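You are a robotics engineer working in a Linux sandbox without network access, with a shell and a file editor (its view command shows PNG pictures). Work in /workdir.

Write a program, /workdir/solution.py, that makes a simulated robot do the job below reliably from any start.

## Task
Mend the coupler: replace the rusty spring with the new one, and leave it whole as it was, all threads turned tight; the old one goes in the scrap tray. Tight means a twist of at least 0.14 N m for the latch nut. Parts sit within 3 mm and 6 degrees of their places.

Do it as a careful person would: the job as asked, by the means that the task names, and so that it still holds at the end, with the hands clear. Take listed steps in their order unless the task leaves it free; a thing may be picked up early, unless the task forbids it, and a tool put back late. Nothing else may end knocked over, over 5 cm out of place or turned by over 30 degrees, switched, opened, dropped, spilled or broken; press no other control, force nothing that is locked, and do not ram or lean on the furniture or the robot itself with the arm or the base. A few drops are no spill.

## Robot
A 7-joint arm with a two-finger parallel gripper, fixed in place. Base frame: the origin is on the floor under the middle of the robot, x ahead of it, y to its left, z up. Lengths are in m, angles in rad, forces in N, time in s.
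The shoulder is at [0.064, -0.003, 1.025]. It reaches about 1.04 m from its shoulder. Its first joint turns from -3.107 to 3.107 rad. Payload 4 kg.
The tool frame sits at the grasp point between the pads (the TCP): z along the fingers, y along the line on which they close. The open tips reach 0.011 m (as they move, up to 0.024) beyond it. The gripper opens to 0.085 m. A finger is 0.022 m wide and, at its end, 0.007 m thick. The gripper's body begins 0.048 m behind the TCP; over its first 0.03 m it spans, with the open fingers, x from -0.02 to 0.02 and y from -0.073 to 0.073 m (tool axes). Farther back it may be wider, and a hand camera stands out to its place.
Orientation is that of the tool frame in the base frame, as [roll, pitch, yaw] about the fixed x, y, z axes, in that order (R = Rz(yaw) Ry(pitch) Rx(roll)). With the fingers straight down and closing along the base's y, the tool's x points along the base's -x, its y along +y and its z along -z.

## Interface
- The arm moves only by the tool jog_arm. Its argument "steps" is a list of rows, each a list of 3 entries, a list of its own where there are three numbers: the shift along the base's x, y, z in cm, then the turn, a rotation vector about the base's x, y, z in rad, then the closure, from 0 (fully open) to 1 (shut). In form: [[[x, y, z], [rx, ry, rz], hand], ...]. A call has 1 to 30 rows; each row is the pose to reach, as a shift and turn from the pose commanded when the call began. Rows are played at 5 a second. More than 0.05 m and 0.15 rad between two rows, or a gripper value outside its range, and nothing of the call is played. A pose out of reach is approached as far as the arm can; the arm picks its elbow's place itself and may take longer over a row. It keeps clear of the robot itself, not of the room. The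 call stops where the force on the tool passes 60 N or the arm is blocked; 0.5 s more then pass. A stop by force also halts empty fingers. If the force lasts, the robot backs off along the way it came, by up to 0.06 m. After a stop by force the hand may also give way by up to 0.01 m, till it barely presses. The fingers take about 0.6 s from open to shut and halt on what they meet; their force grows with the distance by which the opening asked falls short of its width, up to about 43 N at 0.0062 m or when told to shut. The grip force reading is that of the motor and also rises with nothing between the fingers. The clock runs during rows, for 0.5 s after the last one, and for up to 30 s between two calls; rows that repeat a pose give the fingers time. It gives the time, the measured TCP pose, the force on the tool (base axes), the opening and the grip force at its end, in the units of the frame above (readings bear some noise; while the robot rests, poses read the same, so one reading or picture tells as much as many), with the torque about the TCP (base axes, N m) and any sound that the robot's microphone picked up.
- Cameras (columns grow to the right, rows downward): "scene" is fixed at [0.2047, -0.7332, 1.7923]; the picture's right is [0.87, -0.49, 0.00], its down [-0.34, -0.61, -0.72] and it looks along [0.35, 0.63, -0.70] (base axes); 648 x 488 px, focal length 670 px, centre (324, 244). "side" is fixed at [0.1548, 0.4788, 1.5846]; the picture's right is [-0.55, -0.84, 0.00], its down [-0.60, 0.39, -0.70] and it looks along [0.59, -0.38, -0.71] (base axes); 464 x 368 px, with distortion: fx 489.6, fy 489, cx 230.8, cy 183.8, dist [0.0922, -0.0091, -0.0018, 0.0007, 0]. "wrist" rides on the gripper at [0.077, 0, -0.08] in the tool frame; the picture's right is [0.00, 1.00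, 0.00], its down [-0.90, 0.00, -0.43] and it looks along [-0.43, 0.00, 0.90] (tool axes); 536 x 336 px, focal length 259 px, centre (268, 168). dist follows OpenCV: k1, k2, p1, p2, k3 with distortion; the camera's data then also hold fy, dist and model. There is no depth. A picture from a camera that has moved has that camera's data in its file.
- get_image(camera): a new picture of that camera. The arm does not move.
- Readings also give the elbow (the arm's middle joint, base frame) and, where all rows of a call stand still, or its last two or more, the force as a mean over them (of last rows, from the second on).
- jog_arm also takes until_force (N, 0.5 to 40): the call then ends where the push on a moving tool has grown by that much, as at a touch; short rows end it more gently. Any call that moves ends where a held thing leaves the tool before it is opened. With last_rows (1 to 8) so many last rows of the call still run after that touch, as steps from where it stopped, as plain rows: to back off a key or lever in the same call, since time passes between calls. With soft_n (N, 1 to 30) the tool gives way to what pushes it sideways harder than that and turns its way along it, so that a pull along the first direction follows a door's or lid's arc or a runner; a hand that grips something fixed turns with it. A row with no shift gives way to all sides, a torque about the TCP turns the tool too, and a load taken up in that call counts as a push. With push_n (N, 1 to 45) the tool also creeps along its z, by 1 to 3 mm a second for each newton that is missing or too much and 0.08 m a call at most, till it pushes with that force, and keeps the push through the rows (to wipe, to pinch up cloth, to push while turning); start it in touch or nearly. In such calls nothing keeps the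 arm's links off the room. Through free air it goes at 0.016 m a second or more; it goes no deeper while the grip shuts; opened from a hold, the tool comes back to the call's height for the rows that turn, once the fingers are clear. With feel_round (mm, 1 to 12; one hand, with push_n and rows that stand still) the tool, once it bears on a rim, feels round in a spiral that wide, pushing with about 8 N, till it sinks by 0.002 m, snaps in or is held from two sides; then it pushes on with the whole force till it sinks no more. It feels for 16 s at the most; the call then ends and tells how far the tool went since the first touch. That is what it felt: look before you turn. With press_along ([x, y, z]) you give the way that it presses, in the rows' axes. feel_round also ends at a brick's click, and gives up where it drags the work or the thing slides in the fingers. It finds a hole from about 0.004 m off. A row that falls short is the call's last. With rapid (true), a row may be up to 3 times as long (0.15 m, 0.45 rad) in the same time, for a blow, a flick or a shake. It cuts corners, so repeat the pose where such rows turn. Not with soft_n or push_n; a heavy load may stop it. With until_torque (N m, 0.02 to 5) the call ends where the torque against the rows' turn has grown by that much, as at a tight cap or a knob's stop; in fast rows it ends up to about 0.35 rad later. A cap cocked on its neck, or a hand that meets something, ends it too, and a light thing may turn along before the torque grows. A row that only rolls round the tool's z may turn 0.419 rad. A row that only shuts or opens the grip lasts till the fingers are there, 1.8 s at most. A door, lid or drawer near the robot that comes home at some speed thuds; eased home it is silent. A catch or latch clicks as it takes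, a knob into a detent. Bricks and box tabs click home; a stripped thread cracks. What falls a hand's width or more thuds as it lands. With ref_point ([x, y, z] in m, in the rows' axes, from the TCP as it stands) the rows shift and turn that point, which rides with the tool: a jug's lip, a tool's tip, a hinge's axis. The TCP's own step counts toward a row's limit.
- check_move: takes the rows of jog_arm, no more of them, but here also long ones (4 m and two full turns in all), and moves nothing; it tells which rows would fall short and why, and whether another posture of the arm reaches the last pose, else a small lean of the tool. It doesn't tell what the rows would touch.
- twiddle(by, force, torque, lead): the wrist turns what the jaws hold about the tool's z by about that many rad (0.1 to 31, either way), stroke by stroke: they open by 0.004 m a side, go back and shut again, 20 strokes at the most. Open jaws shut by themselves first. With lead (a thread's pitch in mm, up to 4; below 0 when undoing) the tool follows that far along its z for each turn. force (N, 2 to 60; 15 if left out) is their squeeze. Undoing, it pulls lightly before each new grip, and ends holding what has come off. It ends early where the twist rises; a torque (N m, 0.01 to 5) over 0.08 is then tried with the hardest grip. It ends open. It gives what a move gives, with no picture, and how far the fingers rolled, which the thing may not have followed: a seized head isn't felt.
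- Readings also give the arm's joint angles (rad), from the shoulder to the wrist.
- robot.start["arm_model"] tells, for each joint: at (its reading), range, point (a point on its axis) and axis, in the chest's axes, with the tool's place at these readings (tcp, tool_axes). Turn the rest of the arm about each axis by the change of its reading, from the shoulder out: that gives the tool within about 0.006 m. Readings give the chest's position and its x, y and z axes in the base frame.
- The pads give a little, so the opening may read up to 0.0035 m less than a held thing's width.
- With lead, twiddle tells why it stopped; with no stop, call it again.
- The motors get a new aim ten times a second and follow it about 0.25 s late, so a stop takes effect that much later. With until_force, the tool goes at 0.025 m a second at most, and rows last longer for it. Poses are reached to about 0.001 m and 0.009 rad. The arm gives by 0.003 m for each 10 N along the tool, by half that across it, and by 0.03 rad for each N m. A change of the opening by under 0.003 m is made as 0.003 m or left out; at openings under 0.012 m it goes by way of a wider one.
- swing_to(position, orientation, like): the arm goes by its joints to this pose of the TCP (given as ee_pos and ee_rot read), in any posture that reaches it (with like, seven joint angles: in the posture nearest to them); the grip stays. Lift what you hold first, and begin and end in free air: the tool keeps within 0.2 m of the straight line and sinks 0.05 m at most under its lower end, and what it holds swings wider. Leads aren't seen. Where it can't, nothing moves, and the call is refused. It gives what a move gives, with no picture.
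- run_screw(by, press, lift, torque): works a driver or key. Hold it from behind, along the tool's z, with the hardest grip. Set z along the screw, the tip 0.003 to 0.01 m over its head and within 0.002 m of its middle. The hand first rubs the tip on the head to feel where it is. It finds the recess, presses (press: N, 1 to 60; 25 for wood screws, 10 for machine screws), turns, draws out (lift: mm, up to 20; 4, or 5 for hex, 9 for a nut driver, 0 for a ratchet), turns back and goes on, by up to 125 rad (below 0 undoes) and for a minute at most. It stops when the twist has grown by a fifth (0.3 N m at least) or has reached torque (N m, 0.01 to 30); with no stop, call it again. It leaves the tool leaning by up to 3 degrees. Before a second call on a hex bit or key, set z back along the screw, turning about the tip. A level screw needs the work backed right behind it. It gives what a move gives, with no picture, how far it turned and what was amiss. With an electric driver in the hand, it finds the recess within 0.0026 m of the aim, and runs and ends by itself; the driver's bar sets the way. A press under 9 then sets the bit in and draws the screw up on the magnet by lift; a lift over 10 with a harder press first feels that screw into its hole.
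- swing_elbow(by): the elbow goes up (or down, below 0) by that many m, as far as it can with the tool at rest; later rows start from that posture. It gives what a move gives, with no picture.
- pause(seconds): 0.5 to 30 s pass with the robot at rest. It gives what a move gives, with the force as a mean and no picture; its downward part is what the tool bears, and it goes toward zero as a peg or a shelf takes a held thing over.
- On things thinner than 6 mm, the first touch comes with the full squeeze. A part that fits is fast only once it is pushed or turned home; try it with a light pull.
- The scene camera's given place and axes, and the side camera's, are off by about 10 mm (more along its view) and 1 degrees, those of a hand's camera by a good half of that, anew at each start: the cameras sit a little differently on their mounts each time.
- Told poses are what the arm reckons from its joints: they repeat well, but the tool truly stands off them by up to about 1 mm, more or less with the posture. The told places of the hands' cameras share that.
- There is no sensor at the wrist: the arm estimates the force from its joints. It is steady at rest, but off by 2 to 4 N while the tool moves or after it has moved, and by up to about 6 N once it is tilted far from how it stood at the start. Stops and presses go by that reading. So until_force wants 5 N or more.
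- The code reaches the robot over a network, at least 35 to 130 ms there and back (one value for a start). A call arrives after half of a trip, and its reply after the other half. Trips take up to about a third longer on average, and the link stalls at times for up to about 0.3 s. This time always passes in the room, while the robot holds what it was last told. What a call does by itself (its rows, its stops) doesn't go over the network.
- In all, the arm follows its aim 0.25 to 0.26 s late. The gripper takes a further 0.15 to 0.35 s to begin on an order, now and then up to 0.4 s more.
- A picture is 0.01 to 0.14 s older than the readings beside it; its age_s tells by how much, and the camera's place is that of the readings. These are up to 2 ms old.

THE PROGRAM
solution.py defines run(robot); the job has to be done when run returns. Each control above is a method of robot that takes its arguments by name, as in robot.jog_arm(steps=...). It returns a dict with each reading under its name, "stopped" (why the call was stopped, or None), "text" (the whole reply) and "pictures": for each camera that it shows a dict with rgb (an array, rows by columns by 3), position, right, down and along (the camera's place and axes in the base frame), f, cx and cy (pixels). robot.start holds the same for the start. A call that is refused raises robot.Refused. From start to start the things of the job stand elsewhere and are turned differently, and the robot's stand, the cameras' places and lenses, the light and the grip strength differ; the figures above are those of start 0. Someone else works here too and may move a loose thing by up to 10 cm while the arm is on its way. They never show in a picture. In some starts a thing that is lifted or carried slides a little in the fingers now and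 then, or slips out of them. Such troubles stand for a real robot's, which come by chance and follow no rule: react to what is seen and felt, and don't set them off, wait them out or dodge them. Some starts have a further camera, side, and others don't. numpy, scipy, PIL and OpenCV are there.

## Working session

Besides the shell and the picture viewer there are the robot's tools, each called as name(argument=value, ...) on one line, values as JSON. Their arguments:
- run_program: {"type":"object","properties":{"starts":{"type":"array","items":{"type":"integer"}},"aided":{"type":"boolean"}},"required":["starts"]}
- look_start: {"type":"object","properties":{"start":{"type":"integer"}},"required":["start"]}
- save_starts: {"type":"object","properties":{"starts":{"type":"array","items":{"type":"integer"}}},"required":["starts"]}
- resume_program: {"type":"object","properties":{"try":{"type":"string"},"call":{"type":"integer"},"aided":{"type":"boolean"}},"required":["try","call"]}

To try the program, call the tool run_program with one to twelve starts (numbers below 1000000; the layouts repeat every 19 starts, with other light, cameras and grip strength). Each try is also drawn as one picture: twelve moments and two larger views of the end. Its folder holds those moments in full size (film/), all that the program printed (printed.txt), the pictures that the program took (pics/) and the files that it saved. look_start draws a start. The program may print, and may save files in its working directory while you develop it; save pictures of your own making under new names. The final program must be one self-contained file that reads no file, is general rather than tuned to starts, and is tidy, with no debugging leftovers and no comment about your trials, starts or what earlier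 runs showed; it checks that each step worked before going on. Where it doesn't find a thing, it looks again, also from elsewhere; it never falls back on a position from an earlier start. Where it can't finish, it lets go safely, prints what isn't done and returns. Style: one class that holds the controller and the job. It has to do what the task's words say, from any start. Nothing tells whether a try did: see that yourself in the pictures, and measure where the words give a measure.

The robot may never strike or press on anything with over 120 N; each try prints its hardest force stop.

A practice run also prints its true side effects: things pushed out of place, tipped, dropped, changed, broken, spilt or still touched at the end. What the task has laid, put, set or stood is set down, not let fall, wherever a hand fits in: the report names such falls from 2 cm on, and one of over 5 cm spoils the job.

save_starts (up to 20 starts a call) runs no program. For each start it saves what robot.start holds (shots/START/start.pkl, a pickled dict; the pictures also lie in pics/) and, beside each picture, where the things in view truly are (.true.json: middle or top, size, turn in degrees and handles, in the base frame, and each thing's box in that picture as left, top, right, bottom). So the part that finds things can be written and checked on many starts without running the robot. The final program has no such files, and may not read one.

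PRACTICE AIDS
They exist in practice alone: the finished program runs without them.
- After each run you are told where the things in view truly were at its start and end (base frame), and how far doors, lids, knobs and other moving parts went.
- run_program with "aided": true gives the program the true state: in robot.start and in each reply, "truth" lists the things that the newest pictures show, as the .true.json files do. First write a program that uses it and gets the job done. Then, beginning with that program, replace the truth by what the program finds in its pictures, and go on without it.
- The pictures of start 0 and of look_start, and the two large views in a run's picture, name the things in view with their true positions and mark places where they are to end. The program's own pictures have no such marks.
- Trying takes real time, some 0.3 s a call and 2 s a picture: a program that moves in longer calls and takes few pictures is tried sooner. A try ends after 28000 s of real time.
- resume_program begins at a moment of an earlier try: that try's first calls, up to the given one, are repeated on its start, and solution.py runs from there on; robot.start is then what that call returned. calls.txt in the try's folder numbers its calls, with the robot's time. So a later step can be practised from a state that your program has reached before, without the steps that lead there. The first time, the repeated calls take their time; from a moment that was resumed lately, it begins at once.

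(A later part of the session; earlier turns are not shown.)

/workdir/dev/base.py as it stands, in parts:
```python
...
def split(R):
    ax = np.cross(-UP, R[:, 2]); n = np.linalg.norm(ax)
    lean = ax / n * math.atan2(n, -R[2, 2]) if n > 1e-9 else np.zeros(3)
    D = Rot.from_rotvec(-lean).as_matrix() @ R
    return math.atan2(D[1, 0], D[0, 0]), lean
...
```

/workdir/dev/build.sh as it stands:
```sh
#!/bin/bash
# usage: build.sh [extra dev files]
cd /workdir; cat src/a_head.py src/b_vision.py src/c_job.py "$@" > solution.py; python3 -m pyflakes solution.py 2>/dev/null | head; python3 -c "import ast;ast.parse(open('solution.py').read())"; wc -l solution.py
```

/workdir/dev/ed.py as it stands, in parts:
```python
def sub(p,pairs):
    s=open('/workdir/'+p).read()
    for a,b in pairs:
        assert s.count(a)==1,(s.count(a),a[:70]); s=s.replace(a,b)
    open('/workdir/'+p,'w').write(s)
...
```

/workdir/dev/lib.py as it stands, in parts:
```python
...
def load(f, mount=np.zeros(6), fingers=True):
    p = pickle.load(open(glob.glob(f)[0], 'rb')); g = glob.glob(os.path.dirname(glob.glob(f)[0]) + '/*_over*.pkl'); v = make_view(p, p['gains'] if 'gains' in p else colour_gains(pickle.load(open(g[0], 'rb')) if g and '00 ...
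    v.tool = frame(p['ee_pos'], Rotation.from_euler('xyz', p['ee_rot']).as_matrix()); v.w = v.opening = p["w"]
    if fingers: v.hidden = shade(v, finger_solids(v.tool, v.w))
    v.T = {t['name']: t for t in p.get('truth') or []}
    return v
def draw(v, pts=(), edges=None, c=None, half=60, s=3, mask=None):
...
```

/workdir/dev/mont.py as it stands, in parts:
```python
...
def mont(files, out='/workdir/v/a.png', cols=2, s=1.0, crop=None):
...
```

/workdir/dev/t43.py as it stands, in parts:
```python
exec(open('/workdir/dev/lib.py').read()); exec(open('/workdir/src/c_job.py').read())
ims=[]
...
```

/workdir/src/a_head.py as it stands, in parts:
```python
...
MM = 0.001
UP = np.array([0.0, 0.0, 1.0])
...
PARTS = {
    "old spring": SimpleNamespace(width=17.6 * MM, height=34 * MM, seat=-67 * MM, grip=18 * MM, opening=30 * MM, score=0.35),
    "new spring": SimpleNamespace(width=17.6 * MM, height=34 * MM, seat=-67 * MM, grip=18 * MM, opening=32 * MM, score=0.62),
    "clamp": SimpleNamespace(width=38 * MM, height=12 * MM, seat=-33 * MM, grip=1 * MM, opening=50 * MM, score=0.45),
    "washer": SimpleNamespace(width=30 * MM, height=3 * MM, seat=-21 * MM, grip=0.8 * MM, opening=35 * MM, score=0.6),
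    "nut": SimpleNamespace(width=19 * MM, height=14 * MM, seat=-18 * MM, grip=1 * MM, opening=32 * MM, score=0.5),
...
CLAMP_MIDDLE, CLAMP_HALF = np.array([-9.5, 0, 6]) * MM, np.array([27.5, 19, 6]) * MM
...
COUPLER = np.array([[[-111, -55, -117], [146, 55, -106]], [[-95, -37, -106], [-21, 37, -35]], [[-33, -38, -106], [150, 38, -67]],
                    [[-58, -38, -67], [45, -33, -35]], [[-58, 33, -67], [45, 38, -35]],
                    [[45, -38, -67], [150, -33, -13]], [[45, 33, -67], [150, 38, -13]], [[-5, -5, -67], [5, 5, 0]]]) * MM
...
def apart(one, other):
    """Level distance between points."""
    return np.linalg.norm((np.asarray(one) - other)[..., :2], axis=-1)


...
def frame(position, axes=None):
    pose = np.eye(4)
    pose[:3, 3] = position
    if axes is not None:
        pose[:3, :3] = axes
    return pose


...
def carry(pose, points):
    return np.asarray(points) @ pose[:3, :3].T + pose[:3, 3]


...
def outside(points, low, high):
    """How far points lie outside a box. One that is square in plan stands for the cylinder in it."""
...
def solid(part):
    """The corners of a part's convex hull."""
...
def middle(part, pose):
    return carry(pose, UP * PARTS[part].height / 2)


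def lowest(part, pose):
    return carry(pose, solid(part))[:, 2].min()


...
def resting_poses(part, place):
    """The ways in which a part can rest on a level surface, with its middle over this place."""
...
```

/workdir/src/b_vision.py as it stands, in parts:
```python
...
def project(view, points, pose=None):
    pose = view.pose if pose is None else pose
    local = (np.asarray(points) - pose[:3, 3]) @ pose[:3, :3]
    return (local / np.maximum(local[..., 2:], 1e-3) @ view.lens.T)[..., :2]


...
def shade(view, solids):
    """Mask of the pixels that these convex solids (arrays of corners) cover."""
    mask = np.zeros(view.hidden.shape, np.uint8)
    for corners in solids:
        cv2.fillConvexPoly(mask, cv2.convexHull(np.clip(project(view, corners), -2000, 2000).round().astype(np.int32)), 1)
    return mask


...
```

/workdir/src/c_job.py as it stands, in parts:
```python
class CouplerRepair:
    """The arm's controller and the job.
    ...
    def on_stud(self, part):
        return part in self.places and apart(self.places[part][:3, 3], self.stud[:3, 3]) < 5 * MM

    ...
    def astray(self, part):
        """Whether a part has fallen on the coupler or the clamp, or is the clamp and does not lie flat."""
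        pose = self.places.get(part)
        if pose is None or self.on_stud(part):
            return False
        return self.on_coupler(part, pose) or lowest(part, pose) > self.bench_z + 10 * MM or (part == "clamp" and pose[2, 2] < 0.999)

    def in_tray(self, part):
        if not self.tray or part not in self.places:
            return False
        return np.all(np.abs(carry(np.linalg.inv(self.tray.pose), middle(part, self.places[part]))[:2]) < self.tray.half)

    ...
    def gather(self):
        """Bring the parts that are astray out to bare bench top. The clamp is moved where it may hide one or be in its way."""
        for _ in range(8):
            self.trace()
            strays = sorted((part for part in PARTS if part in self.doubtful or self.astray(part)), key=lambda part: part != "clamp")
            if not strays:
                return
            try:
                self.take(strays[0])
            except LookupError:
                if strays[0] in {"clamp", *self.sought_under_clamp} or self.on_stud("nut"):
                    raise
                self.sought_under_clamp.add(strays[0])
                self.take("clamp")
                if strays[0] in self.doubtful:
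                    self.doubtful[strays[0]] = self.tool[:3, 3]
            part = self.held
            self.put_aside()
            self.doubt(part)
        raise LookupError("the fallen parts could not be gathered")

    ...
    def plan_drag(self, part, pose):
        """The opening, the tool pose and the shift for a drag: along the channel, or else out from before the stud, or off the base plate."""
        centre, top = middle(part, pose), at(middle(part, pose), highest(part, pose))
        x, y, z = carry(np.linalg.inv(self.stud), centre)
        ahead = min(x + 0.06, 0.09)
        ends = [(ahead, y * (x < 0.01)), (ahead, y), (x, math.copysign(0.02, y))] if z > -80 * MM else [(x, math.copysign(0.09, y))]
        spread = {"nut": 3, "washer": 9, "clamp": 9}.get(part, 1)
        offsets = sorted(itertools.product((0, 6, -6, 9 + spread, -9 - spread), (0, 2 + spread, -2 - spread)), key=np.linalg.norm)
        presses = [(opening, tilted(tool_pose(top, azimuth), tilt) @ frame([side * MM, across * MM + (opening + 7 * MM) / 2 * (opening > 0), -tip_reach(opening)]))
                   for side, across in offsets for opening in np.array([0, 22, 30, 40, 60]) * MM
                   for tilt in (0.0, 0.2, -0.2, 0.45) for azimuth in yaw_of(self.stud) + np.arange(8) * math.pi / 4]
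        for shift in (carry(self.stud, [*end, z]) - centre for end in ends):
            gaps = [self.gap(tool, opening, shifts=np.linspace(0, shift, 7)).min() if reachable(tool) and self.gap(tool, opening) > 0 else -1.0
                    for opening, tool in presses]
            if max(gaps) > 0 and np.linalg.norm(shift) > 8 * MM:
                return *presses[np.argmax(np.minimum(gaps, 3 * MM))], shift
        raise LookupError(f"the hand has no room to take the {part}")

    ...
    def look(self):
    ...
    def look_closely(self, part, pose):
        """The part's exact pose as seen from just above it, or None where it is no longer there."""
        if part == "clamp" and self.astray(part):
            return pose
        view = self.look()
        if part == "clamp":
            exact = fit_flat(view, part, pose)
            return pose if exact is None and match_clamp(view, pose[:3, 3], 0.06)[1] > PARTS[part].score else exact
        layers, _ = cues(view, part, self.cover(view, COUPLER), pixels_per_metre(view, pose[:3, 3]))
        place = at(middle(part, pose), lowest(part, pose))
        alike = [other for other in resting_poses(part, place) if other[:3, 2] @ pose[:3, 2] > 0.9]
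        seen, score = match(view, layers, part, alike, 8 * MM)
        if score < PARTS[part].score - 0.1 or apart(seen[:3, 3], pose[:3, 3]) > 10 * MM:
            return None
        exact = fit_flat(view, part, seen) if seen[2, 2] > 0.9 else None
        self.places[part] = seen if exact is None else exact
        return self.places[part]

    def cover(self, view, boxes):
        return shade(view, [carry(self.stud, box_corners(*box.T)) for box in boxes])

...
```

```bash
cd /workdir && rm -rf src6 && cp -r src src6 && cat dev/ed.py && python3 - <<'EOF'
exec(open('/workdir/dev/ed.py').read())
sub('src/c_job.py', [
("""        ends = [(ahead, y * (x < 0.01)), (ahead, y), (x, math.copysign(0.02, y))] if z > -80 * MM else [(x, math.copysign(0.09, y))]
""", """        ends = [(ahead, y * (x < 0.01)), (ahead, y), (x, math.copysign(0.02, y))]
        if z < -80 * MM:
            ends = [(x, math.copysign(max(0.09, abs(y) - 0.06), y))]
"""),
("""    def in_tray(self, part):
""", """    def crowding(self, part):
        \"\"\"Whether the part is the clamp, and lies so near another on the bench that a finger has no room between them.\"\"\"
        if part != "clamp" or part not in self.places or self.on_stud(part):
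            return False
        box = np.linalg.inv(self.places[part] @ frame(CLAMP_MIDDLE))
        return any(outside(carry(box, middle(other, pose)), -CLAMP_HALF, CLAMP_HALF) < 24 * MM
                   for other, pose in self.places.items() if other != part and lowest(other, pose) < self.bench_z + 10 * MM)

    def in_tray(self, part):
"""),
("""            strays = sorted((part for part in PARTS if part in self.doubtful or self.astray(part)), key=lambda part: part != "clamp")
""", """            strays = [part for part in PARTS if part in self.doubtful or self.astray(part) or self.crowding(part)]
            strays.sort(key=lambda part: part != "clamp")
"""),
("""        \"\"\"The part's exact pose as seen from just above it, or None where it is no longer there.\"\"\"
""", """        \"\"\"The part's exact pose as seen from just above it, or None where it is no longer there. One that the coupler hides keeps its pose.\"\"\"
"""),
("""        if score < PARTS[part].score - 0.1 or apart(seen[:3, 3], pose[:3, 3]) > 10 * MM:
            return None
""", """        if score < PARTS[part].score - 0.1 or apart(seen[:3, 3], pose[:3, 3]) > 10 * MM:
            hidden = self.cover(view, COUPLER[1:])[shade(view, [carry(pose, solid(part))]) > 0]
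            return pose if place[2] < self.bench_z + 20 * MM and hidden.sum() > 0.15 * hidden.size else None
"""),
])
EOF
cat dev/t43.py
```

```text
def sub(p,pairs):
    s=open('/workdir/'+p).read()
    for a,b in pairs:
        assert s.count(a)==1,(s.count(a),a[:70]); s=s.replace(a,b)
    open('/workdir/'+p,'w').write(s)
def between(p,a,b,new):
    s=open('/workdir/'+p).read(); assert s.count(a)==1,(s.count(a),a); i=s.index(a); k=s.index(b,i+1)
    open('/workdir/'+p,'w').write(s[:i]+new+s[k:])
exec(open('/workdir/dev/lib.py').read()); exec(open('/workdir/src/c_job.py').read())
ims=[]
for r in sorted(glob.glob('runs/03[34]*')):
    L=open(r+'/log.txt').read().split('\n'); out=[]
    for i,l in enumerate(L):
        if 'close washer' in l:
            v=load(r+'/'+L[i-1].split()[1]+'.pkl'); t=v.T.get('latch washer')
            if not t: continue
            j=CouplerRepair.__new__(CouplerRepair); j.stud=v.raw['stud']; c=np.array(t['centre'])
            layers,_=cues(v,'washer',j.cover(v,COUPLER),pixels_per_metre(v,c)); p,s=match(v,layers,'washer',resting_poses('washer',c-UP*.0015),8*MM)
            out.append('%.2f'%s+('!' if 'False' in l else ''))
            if 'False' in l and len(ims)<2: ims.append(draw(v,pts=[project(v,c)],half=None,s=1.1))
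    print(r[5:],*out)
mont(ims,cols=2)
```

```bash
cd /workdir && cat dev/lib.py | head -40; cat > dev/t44.py <<'EOF'
exec(open('/workdir/dev/lib.py').read()); exec(open('/workdir/src/c_job.py').read())
for r in sorted(glob.glob('runs/03[234]*')):
    L=open(r+'/log.txt').read().split('\n'); out=[]
    for i,l in enumerate(L):
        if 'close washer' in l:
            v=load(r+'/'+L[i-1].split()[1]+'.pkl'); t=v.T.get('latch washer')
            if not t: continue
            j=CouplerRepair.__new__(CouplerRepair); j.stud=v.raw['stud']; c=np.array(t['centre'])
            pose=resting_poses('washer',c-UP*.0015)[0]
            h=j.cover(v,COUPLER[1:])[shade(v,[carry(pose,solid('washer'))])>0]
            out.append('%.2f z%.0f'%(h.mean(),(c[2]-.74)*1000)+('!' if 'False' in l else ''))
    print(r[5:],*out,sep=' | ')
EOF
python3 dev/t44.py
```

```text
import os, glob, pickle, json, sys
sys.path.insert(0,'/workdir/dev')
for _f in sorted(glob.glob('/workdir/src/[ab]*.py')): exec(compile(open(_f).read(), _f, 'exec'))
from mont import mont
np.set_printoptions(precision=2, suppress=True, linewidth=200)
def load(f, mount=np.zeros(6), fingers=True):
    p = pickle.load(open(glob.glob(f)[0], 'rb')); g = glob.glob(os.path.dirname(glob.glob(f)[0]) + '/*_over*.pkl'); v = make_view(p, p['gains'] if 'gains' in p else colour_gains(pickle.load(open(g[0], 'rb')) if g and '006' in f else p)); v.raw = p; v.told = p.get('told', v.pose); v.pose = nudge(v.told, p.get('mount', mount) if not np.any(mount) else mount)
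    v.tool = frame(p['ee_pos'], Rotation.from_euler('xyz', p['ee_rot']).as_matrix()); v.w = v.opening = p["w"]
    if fingers: v.hidden = shade(v, finger_solids(v.tool, v.w))
    v.T = {t['name']: t for t in p.get('truth') or []}
    return v
def draw(v, pts=(), edges=None, c=None, half=60, s=3, mask=None):
    im = np.clip(v.rgb, 0, 255).astype(np.uint8)[:, :, ::-1].copy()
    if mask is not None: im[mask > 0] = im[mask > 0] * 0.6 + np.array([0, 60, 0])
    if c is None: c = np.mean(pts, 0)
    if half is None: x0 = y0 = 0
    else:
        x0, y0 = int(np.clip(c[0] - half, 0, im.shape[1] - 2 * half)), int(np.clip(c[1] - half, 0, im.shape[0] - 2 * half)); im = im[y0:y0 + 2 * half, x0:x0 + 2 * half]
    im = cv2.resize(im, None, fx=s, fy=s, interpolation=cv2.INTER_CUBIC)
    for P, col in ((pts, (0, 0, 255)), (edges.pixels if edges is not None else [], (0, 255, 0))):
        for q in P: cv2.circle(im, (int((q[0] - x0 + .5) * s), int((q[1] - y0 + .5) * s)), 1, col, -1)
    return im
032_start20
032_start25
032_start28
032_start31
033_start19 | 0.00 z13 | 0.00 z1 | 0.00 z1 | 0.00 z1 | 0.00 z1 | 0.00 z1
033_start27 | 1.00 z51 | 1.00 z51 | 1.00 z51 | 1.00 z51 | 1.00 z51 | 1.00 z51
033_start29
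033_start32 | 0.00 z1 | 0.00 z1 | 0.00 z1 | 0.00 z1 | 0.00 z1 | 0.00 z1 | 0.00 z1 | 0.00 z1 | 0.00 z1 | 0.00 z1
034_start26 | 0.00 z1 | 0.49 z1! | 0.41 z1! | 0.35 z1! | 0.00 z1
034_start27 | 0.00 z1 | 1.00 z51 | 1.00 z51! | 1.00 z51 | 0.00 z1 | 1.00 z51 | 1.00 z51 | 0.00 z1
034_start30 | 0.00 z1 | 1.00 z51! | 1.00 z51! | 1.00 z51! | 1.00 z51 | 1.00 z51 | 1.00 z51
034_start32 | 0.00 z1 | 0.00 z1 | 0.00 z1 | 0.00 z13 | 0.00 z1 | 0.00 z1
```

```bash
cd /workdir && cat > dev/t44.py <<'EOF'
exec(open('/workdir/dev/lib.py').read()); exec(open('/workdir/src/c_job.py').read())
ims=[]
for r in sorted(glob.glob('runs/03[234]*')):
    L=open(r+'/log.txt').read().split('\n'); out=[]
    for i,l in enumerate(L):
        if 'close washer' in l:
            v=load(r+'/'+L[i-1].split()[1]+'.pkl'); t=v.T.get('latch washer')
            if not t: continue
            stud=v.raw['stud']; c=np.array(t['centre'])
            pose=resting_poses('washer',c-UP*.0015)[0]
            rays = carry(np.linalg.inv(stud), np.linspace(carry(pose, solid('washer')), v.pose[:3, 3], 60)[2:])
            h = np.any([outside(rays, low, high) < 0 for low, high in COUPLER[1:]], (0, 1))
            out.append('%.2f z%.0f'%(h.mean(),(c[2]-.74)*1000)+('!' if 'False' in l else ''))
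            if 'False' in l and c[2]>.78 and len(ims)<4: ims.append(draw(v,pts=[project(v,c)],half=None,s=1.0))
    print(r[5:],*out,sep=' | ')
mont(ims,cols=2)
EOF
python3 dev/t44.py
```

```text
032_start20
032_start25
032_start28
032_start31
033_start19 | 0.00 z13 | 0.00 z1 | 0.00 z1 | 0.00 z1 | 0.00 z1 | 0.00 z1
033_start27 | 0.21 z51 | 0.19 z51 | 0.46 z51 | 0.50 z51 | 0.46 z51 | 0.46 z51
033_start29
033_start32 | 0.00 z1 | 0.00 z1 | 0.00 z1 | 0.00 z1 | 0.00 z1 | 0.00 z1 | 0.00 z1 | 0.00 z1 | 0.00 z1 | 0.00 z1
034_start26 | 0.00 z1 | 0.29 z1! | 0.21 z1! | 0.21 z1! | 0.00 z1
034_start27 | 0.00 z1 | 0.17 z51 | 1.00 z51! | 0.12 z51 | 0.00 z1 | 0.00 z51 | 0.21 z51 | 0.00 z1
034_start30 | 0.00 z1 | 1.00 z51! | 1.00 z51! | 1.00 z51! | 0.00 z51 | 0.00 z51 | 0.00 z51
034_start32 | 0.00 z1 | 0.00 z1 | 0.00 z1 | 0.00 z13 | 0.00 z1 | 0.00 z1
```

View /workdir/v/a.png

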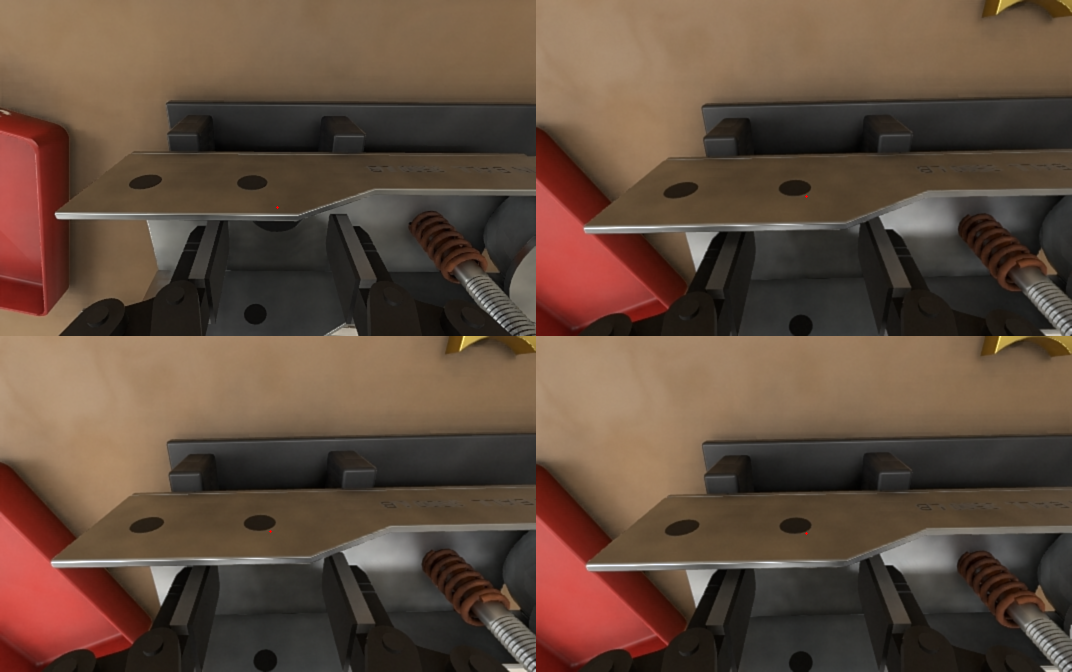

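```bash
cd /workdir && python3 - <<'EOF'
exec(open('/workdir/dev/ed.py').read())
sub('src/c_job.py', [
("""        if score < PARTS[part].score - 0.1 or apart(seen[:3, 3], pose[:3, 3]) > 10 * MM:
            hidden = self.cover(view, COUPLER[1:])[shade(view, [carry(pose, solid(part))]) > 0]
            return pose if place[2] < self.bench_z + 20 * MM and hidden.sum() > 0.15 * hidden.size else None
""", """        if score < PARTS[part].score - 0.1 or apart(seen[:3, 3], pose[:3, 3]) > 10 * MM:
            return pose if hidden > 0.15 else None
"""),
("""        if part == "clamp" and self.astray(part):
            return pose
        view = self.look()
""", """        hidden = self.hidden_share(part, pose)
        if hidden > 0.6 or (part == "clamp" and self.astray(part)):
            return pose
        view = self.look()
"""),
("""    def cover(self, view, boxes):
""", """    def hidden_share(self, part, pose):
        \"\"\"How much of a part's rim lies behind the coupler, as seen from the hand camera.\"\"\"
        sight_lines = np.linspace(carry(pose, solid(part)), (self.tool @ self.camera_in_tool)[:3, 3], 60)[2:]
        local = carry(np.linalg.inv(self.stud), sight_lines)
        return np.any([outside(local, low, high) < 0 for low, high in COUPLER[1:]], (0, 1)).mean()

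    def cover(self, view, boxes):
"""),
])
EOF
awk 'length>130' src/*.py | wc -l; awk 'length>120' src/*.py | wc -l; awk 'length>140' src/*.py | wc -l; python3 -m pyflakes --version; python3 -m black --version; python3 -m pycodestyle --version; cat dev/build.sh
```

```text
69
131
30
#!/bin/bash
# usage: build.sh [extra dev files]
cd /workdir; cat src/a_head.py src/b_vision.py src/c_job.py "$@" > solution.py; python3 -m pyflakes solution.py 2>/dev/null | head; python3 -c "import ast;ast.parse(open('solution.py').read())"; wc -l solution.py
python3.13: No module named pyflakes
python3.13: No module named black
python3.13: No module named pycodestyle
```

```bash
cd /workdir && rm -rf src7 && cp -r src src7 && for f in src/a_head.py src/b_vision.py; do echo "## $f"; awk 'length>120 {print FNR": "$0}' $f; done
```

```text
## src/a_head.py
48:     "old spring": SimpleNamespace(width=17.6 * MM, height=34 * MM, seat=-67 * MM, grip=18 * MM, opening=30 * MM, score=0.35),
49:     "new spring": SimpleNamespace(width=17.6 * MM, height=34 * MM, seat=-67 * MM, grip=18 * MM, opening=32 * MM, score=0.62),
59: COUPLER = np.array([[[-111, -55, -117], [146, 55, -106]], [[-95, -37, -106], [-21, 37, -35]], [[-33, -38, -106], [150, 38, -67]],
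61:                     [[45, -38, -67], [150, -33, -13]], [[45, 33, -67], [150, 38, -13]], [[-5, -5, -67], [5, 5, 0]]]) * MM
64: # Where a part can come to rest on the coupler (mm): from x, to x, half width, level. These are the cup, the channel and the base plate.
221:         boxes.append(box_corners((-13 * MM, 13 * MM), (side * (half - MM), side * (half + 9 * MM)), (tip - 40 * MM, tip + 2 * MM)))
222:         boxes.append(box_corners((-15 * MM, 15 * MM), (side * half, side * (half + 18 * MM)), (tip - 50 * MM, tip - 9 * MM)))
223:         boxes.append(box_corners((-21 * MM, 21 * MM), (side * (half - 4 * MM), side * (half + 45 * MM)), (-70 * MM, tip - 39 * MM)))
231:     sections = np.array([(-78, 30, 64 + 0.22 * half), (-63, 20, 58 + 0.37 * half), (-48, 20, 50 + 0.54 * half), (-33, 19, 41 + 0.7 * half),
232:                          (tip - 42, 15, half + 22), (tip - 26, 13, half + 16), (tip - 12, 12, half + 14), (tip, 11, half + 7)])
272:         ways += [(math.pi / 2, yaw) for yaw in np.arange(24) * math.pi / 12] + [(0.75 * math.pi, yaw) for yaw in np.arange(12) * math.pi / 6]
273:     poses = [frame(np.zeros(3), Rotation.from_euler("zyz", [math.pi / 2, pitch, yaw]).as_matrix()) for pitch, yaw in ways]
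297:     return tilted(tool_pose(middle(part, pose), azimuth), tilt) @ frame([-side, 0, depth - tip_reach(PARTS[part].width)])
301:     """Grips from above, straight or tilted. The thin washer has to lie where the fingertips come nearly down to its underside."""
314:         for roll, tilt, twist in itertools.product((0.0, 0.3, -0.3), (0.0, 0.3, -0.3, 0.6), (0.0, 0.35, -0.35, 0.7, -0.7)):
323:                 if np.all(np.abs(pinched) < CLAMP_HALF) and carry(ends, tips)[:, 2].min() > lowest("clamp", pose) + 0.5 * MM:
335:     """The tilt that lays the clamp lowest, or gives another part, gripped at `tilt`, a quarter turn toward upright if it can."""
337:         return min(np.arange(-12, 21) / 20, key=lambda angle: carry(placing_pose(part, hold, 0 * UP, 0.0, angle) @ hold, CLAMP_MIDDLE)[2] + 2 * MM * abs(angle))
345:     """The grips, with the camera toward one of these azimuths, from which a fallen part can be turned toward upright."""
346:     grips = [grip_pose(part, pose, azimuth, tilt, -math.copysign(3 * MM, tilt)) for azimuth in azimuths for tilt in (-0.57, -0.42, 0.8, 0.95)]
351:     """The grips of which one will be needed for a part that is put down in this pose, with the camera toward `azimuth`."""
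## src/b_vision.py
13:     lens = np.array([[picture["f"], 0, picture["cx"]], [0, picture.get("fy", picture["f"]), picture["cy"]], [0, 0, 1.0]])
17:     return SimpleNamespace(rgb=rgb, lens=lens, pose=frame(picture["position"], axes), hidden=np.zeros(rgb.shape[:2], np.uint8))
29:     rays = np.concatenate([pixels, np.ones_like(pixels[..., :1])], -1) @ np.linalg.inv(view.lens).T @ view.pose[:3, :3].T
37:         cv2.fillConvexPoly(mask, cv2.convexHull(np.clip(project(view, corners), -2000, 2000).round().astype(np.int32)), 1)
52:     return cv2.morphologyEx(mask.astype(np.uint8), cv2.MORPH_OPEN, cv2.getStructuringElement(cv2.MORPH_ELLIPSE, (size, size))) > 0
105:     rows += [[-54 + 24.7 * math.cos(a), 24.7 * math.sin(a), -math.cos(a), -math.sin(a), 0, 12] for a in np.linspace(-0.6, 0.6, 11)]
110: WALL = {"clamp": clamp_wall(), "washer": round_wall(14.5 * MM, 0, 3 * MM), "nut": round_wall(7.95 * MM, 10.8 * MM, 14 * MM),
111:         "new spring": round_wall(8.85 * MM, 0.7 * MM, 33.3 * MM), "old spring": round_wall(8.85 * MM, 0.7 * MM, 33.3 * MM)}
114: STACK_SOLIDS = [cylinder(12 * MM, 15 * MM, 27 * MM), cylinder(9.5 * MM, 27 * MM, 30 * MM), cylinder(6 * MM, 20 * MM, 34 * MM)]
129:     # The clamp's sides mirror what is round them, so only the tail's lower edge can be trusted, over the bright channel.
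149:     return SimpleNamespace(points=points[good], pixels=(pixels + normal * offset[:, None])[good], normals=normal[good], visible=int(seen.sum()))
172:             found.append(find_edges(view, images[part], now, points + UP * lift, along, reach, view.hidden if part == "nut" else covered))
173:         edges = SimpleNamespace(**{key: np.vstack([getattr(one, key) for one in found]) for key in ("points", "pixels", "normals")})
186:     return [(points[labels == k].mean(0), labels == k) for k in range(1, count) if smallest < stats[k, cv2.CC_STAT_AREA] * cell < largest]
198:         ranked.append((min(area / 1200e-6, 1) * grey[(away > 0.03) & (away < 0.05)].mean() * bench[(away > 0.09) & (away < 0.14)].mean(), place))
213:         score = cv2.filter2D(brass, -1, (face / face.sum() - rim / rim.sum()).astype(np.float32), borderType=cv2.BORDER_CONSTANT)
223:     fits = [fit_outline(view, STACK, pose, [5 * MM, 5 * MM, 5 * MM, 0.02, 0.02, 0.15], STACK_SOLIDS) for pose, score in matches if score > 0.45]
229:     """The clamp's pose, or that turned end for end: whichever puts its hole and its hollow nose where less brass shows."""
232:         map_coordinates(tint(view, "brass"), project(view, carry(one, hollows)).T[::-1], order=1).sum() for view in views))
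236:     """The exact pose of a part that stands near a guess and on its level, or None where too little of its outline shows."""
237:     pose, share, _ = fit_outline(view, [(part, 0)], guess, [3 * MM, 3 * MM, 0.01 * MM, 0.001, 0.001, 0.1 if part == "clamp" else 0.001])
242:     """Middles (on this level) and convex outlines (in pixels) of the brass patches that are as big and as stout as the clamp."""
255:     """The clamp's pose, however it lies, from its silhouettes near a place in several views; None where they do not suit it."""
258:         centre, hull = min(brass_patches(view, place[2]), key=lambda patch: apart(patch[0], place), default=(None, None))
262:         pixels = np.column_stack([np.interp(np.arange(40) * lengths[-1] / 40, lengths, np.append(line, line[0])) for line in hull.T])
264:         rays.append(on_level(view, pixels[map_coordinates(blind, pixels.T[::-1], order=0) == 0], 0.0) - view.pose[:3, 3])
281:     turns = [(yaw, pitch, roll) for yaw in (0, 45, 90, 135) for pitch, roll in ((0, 0), (50, 0), (-50, 0), (0, 50), (0, -50), (0, 90), (85, 0))]
282:     starts = [np.append(np.linalg.solve(normal, moment) / MM, 30 * vector) for vector in Rotation.from_euler("ZYX", turns, degrees=True).as_rotvec()]
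283:     best = min((least_squares(clearance, start, loss="soft_l1", f_scale=0.7, max_nfev=30) for start in starts), key=lambda fit: fit.cost)
291:     for contour in cv2.findContours((tint(view, "red") > 0.5).astype(np.uint8), cv2.RETR_EXTERNAL, cv2.CHAIN_APPROX_SIMPLE)[0]:
297:                 return SimpleNamespace(pose=upright(at(centre, bench_z + TRAY_FLOOR), math.radians(angle)), half=np.array(sides) / 2)
334:     """Weights on the layers of `cues` for a part at this pose, in a square of the picture, and the score without any cue."""
367:     weights = np.dstack([1.4 * edges[..., :2] / max(edges[..., 2].sum(), 1), 0.55 * collar - 0.8 * (inside - blue) / area, -0.6 * ring])
383:     """Of these poses, each slid on its level by up to `reach`, the one that suits the layers best, and a score up to about 1."""
412:     return upright(at(seat[:3, 3], pose[2, 3]), yaw_of(pose)) if share > 0.5 and apart(pose[:3, 3], seat[:3, 3]) < 5 * MM else None
416:     """The stud's pose in a second view, which is matched to a first one along the coupler's walls and cup; None where they differ."""
432:         fit = least_squares(lambda x: (sample(now, second, moved(x)) - wanted)[seen], x, loss="soft_l1", f_scale=0.05, max_nfev=25)
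463:         grey, dark = (map_coordinates(view.rgb[..., 1], project(view, carry(view.tool, points + way * inward - shifts), view.told).T[::-1],
469:         moved = SimpleNamespace(lens=view.lens, pose=frame(view.told[:3, 3] + view.tool[:3, :3] @ shift, view.told[:3, :3]))
```

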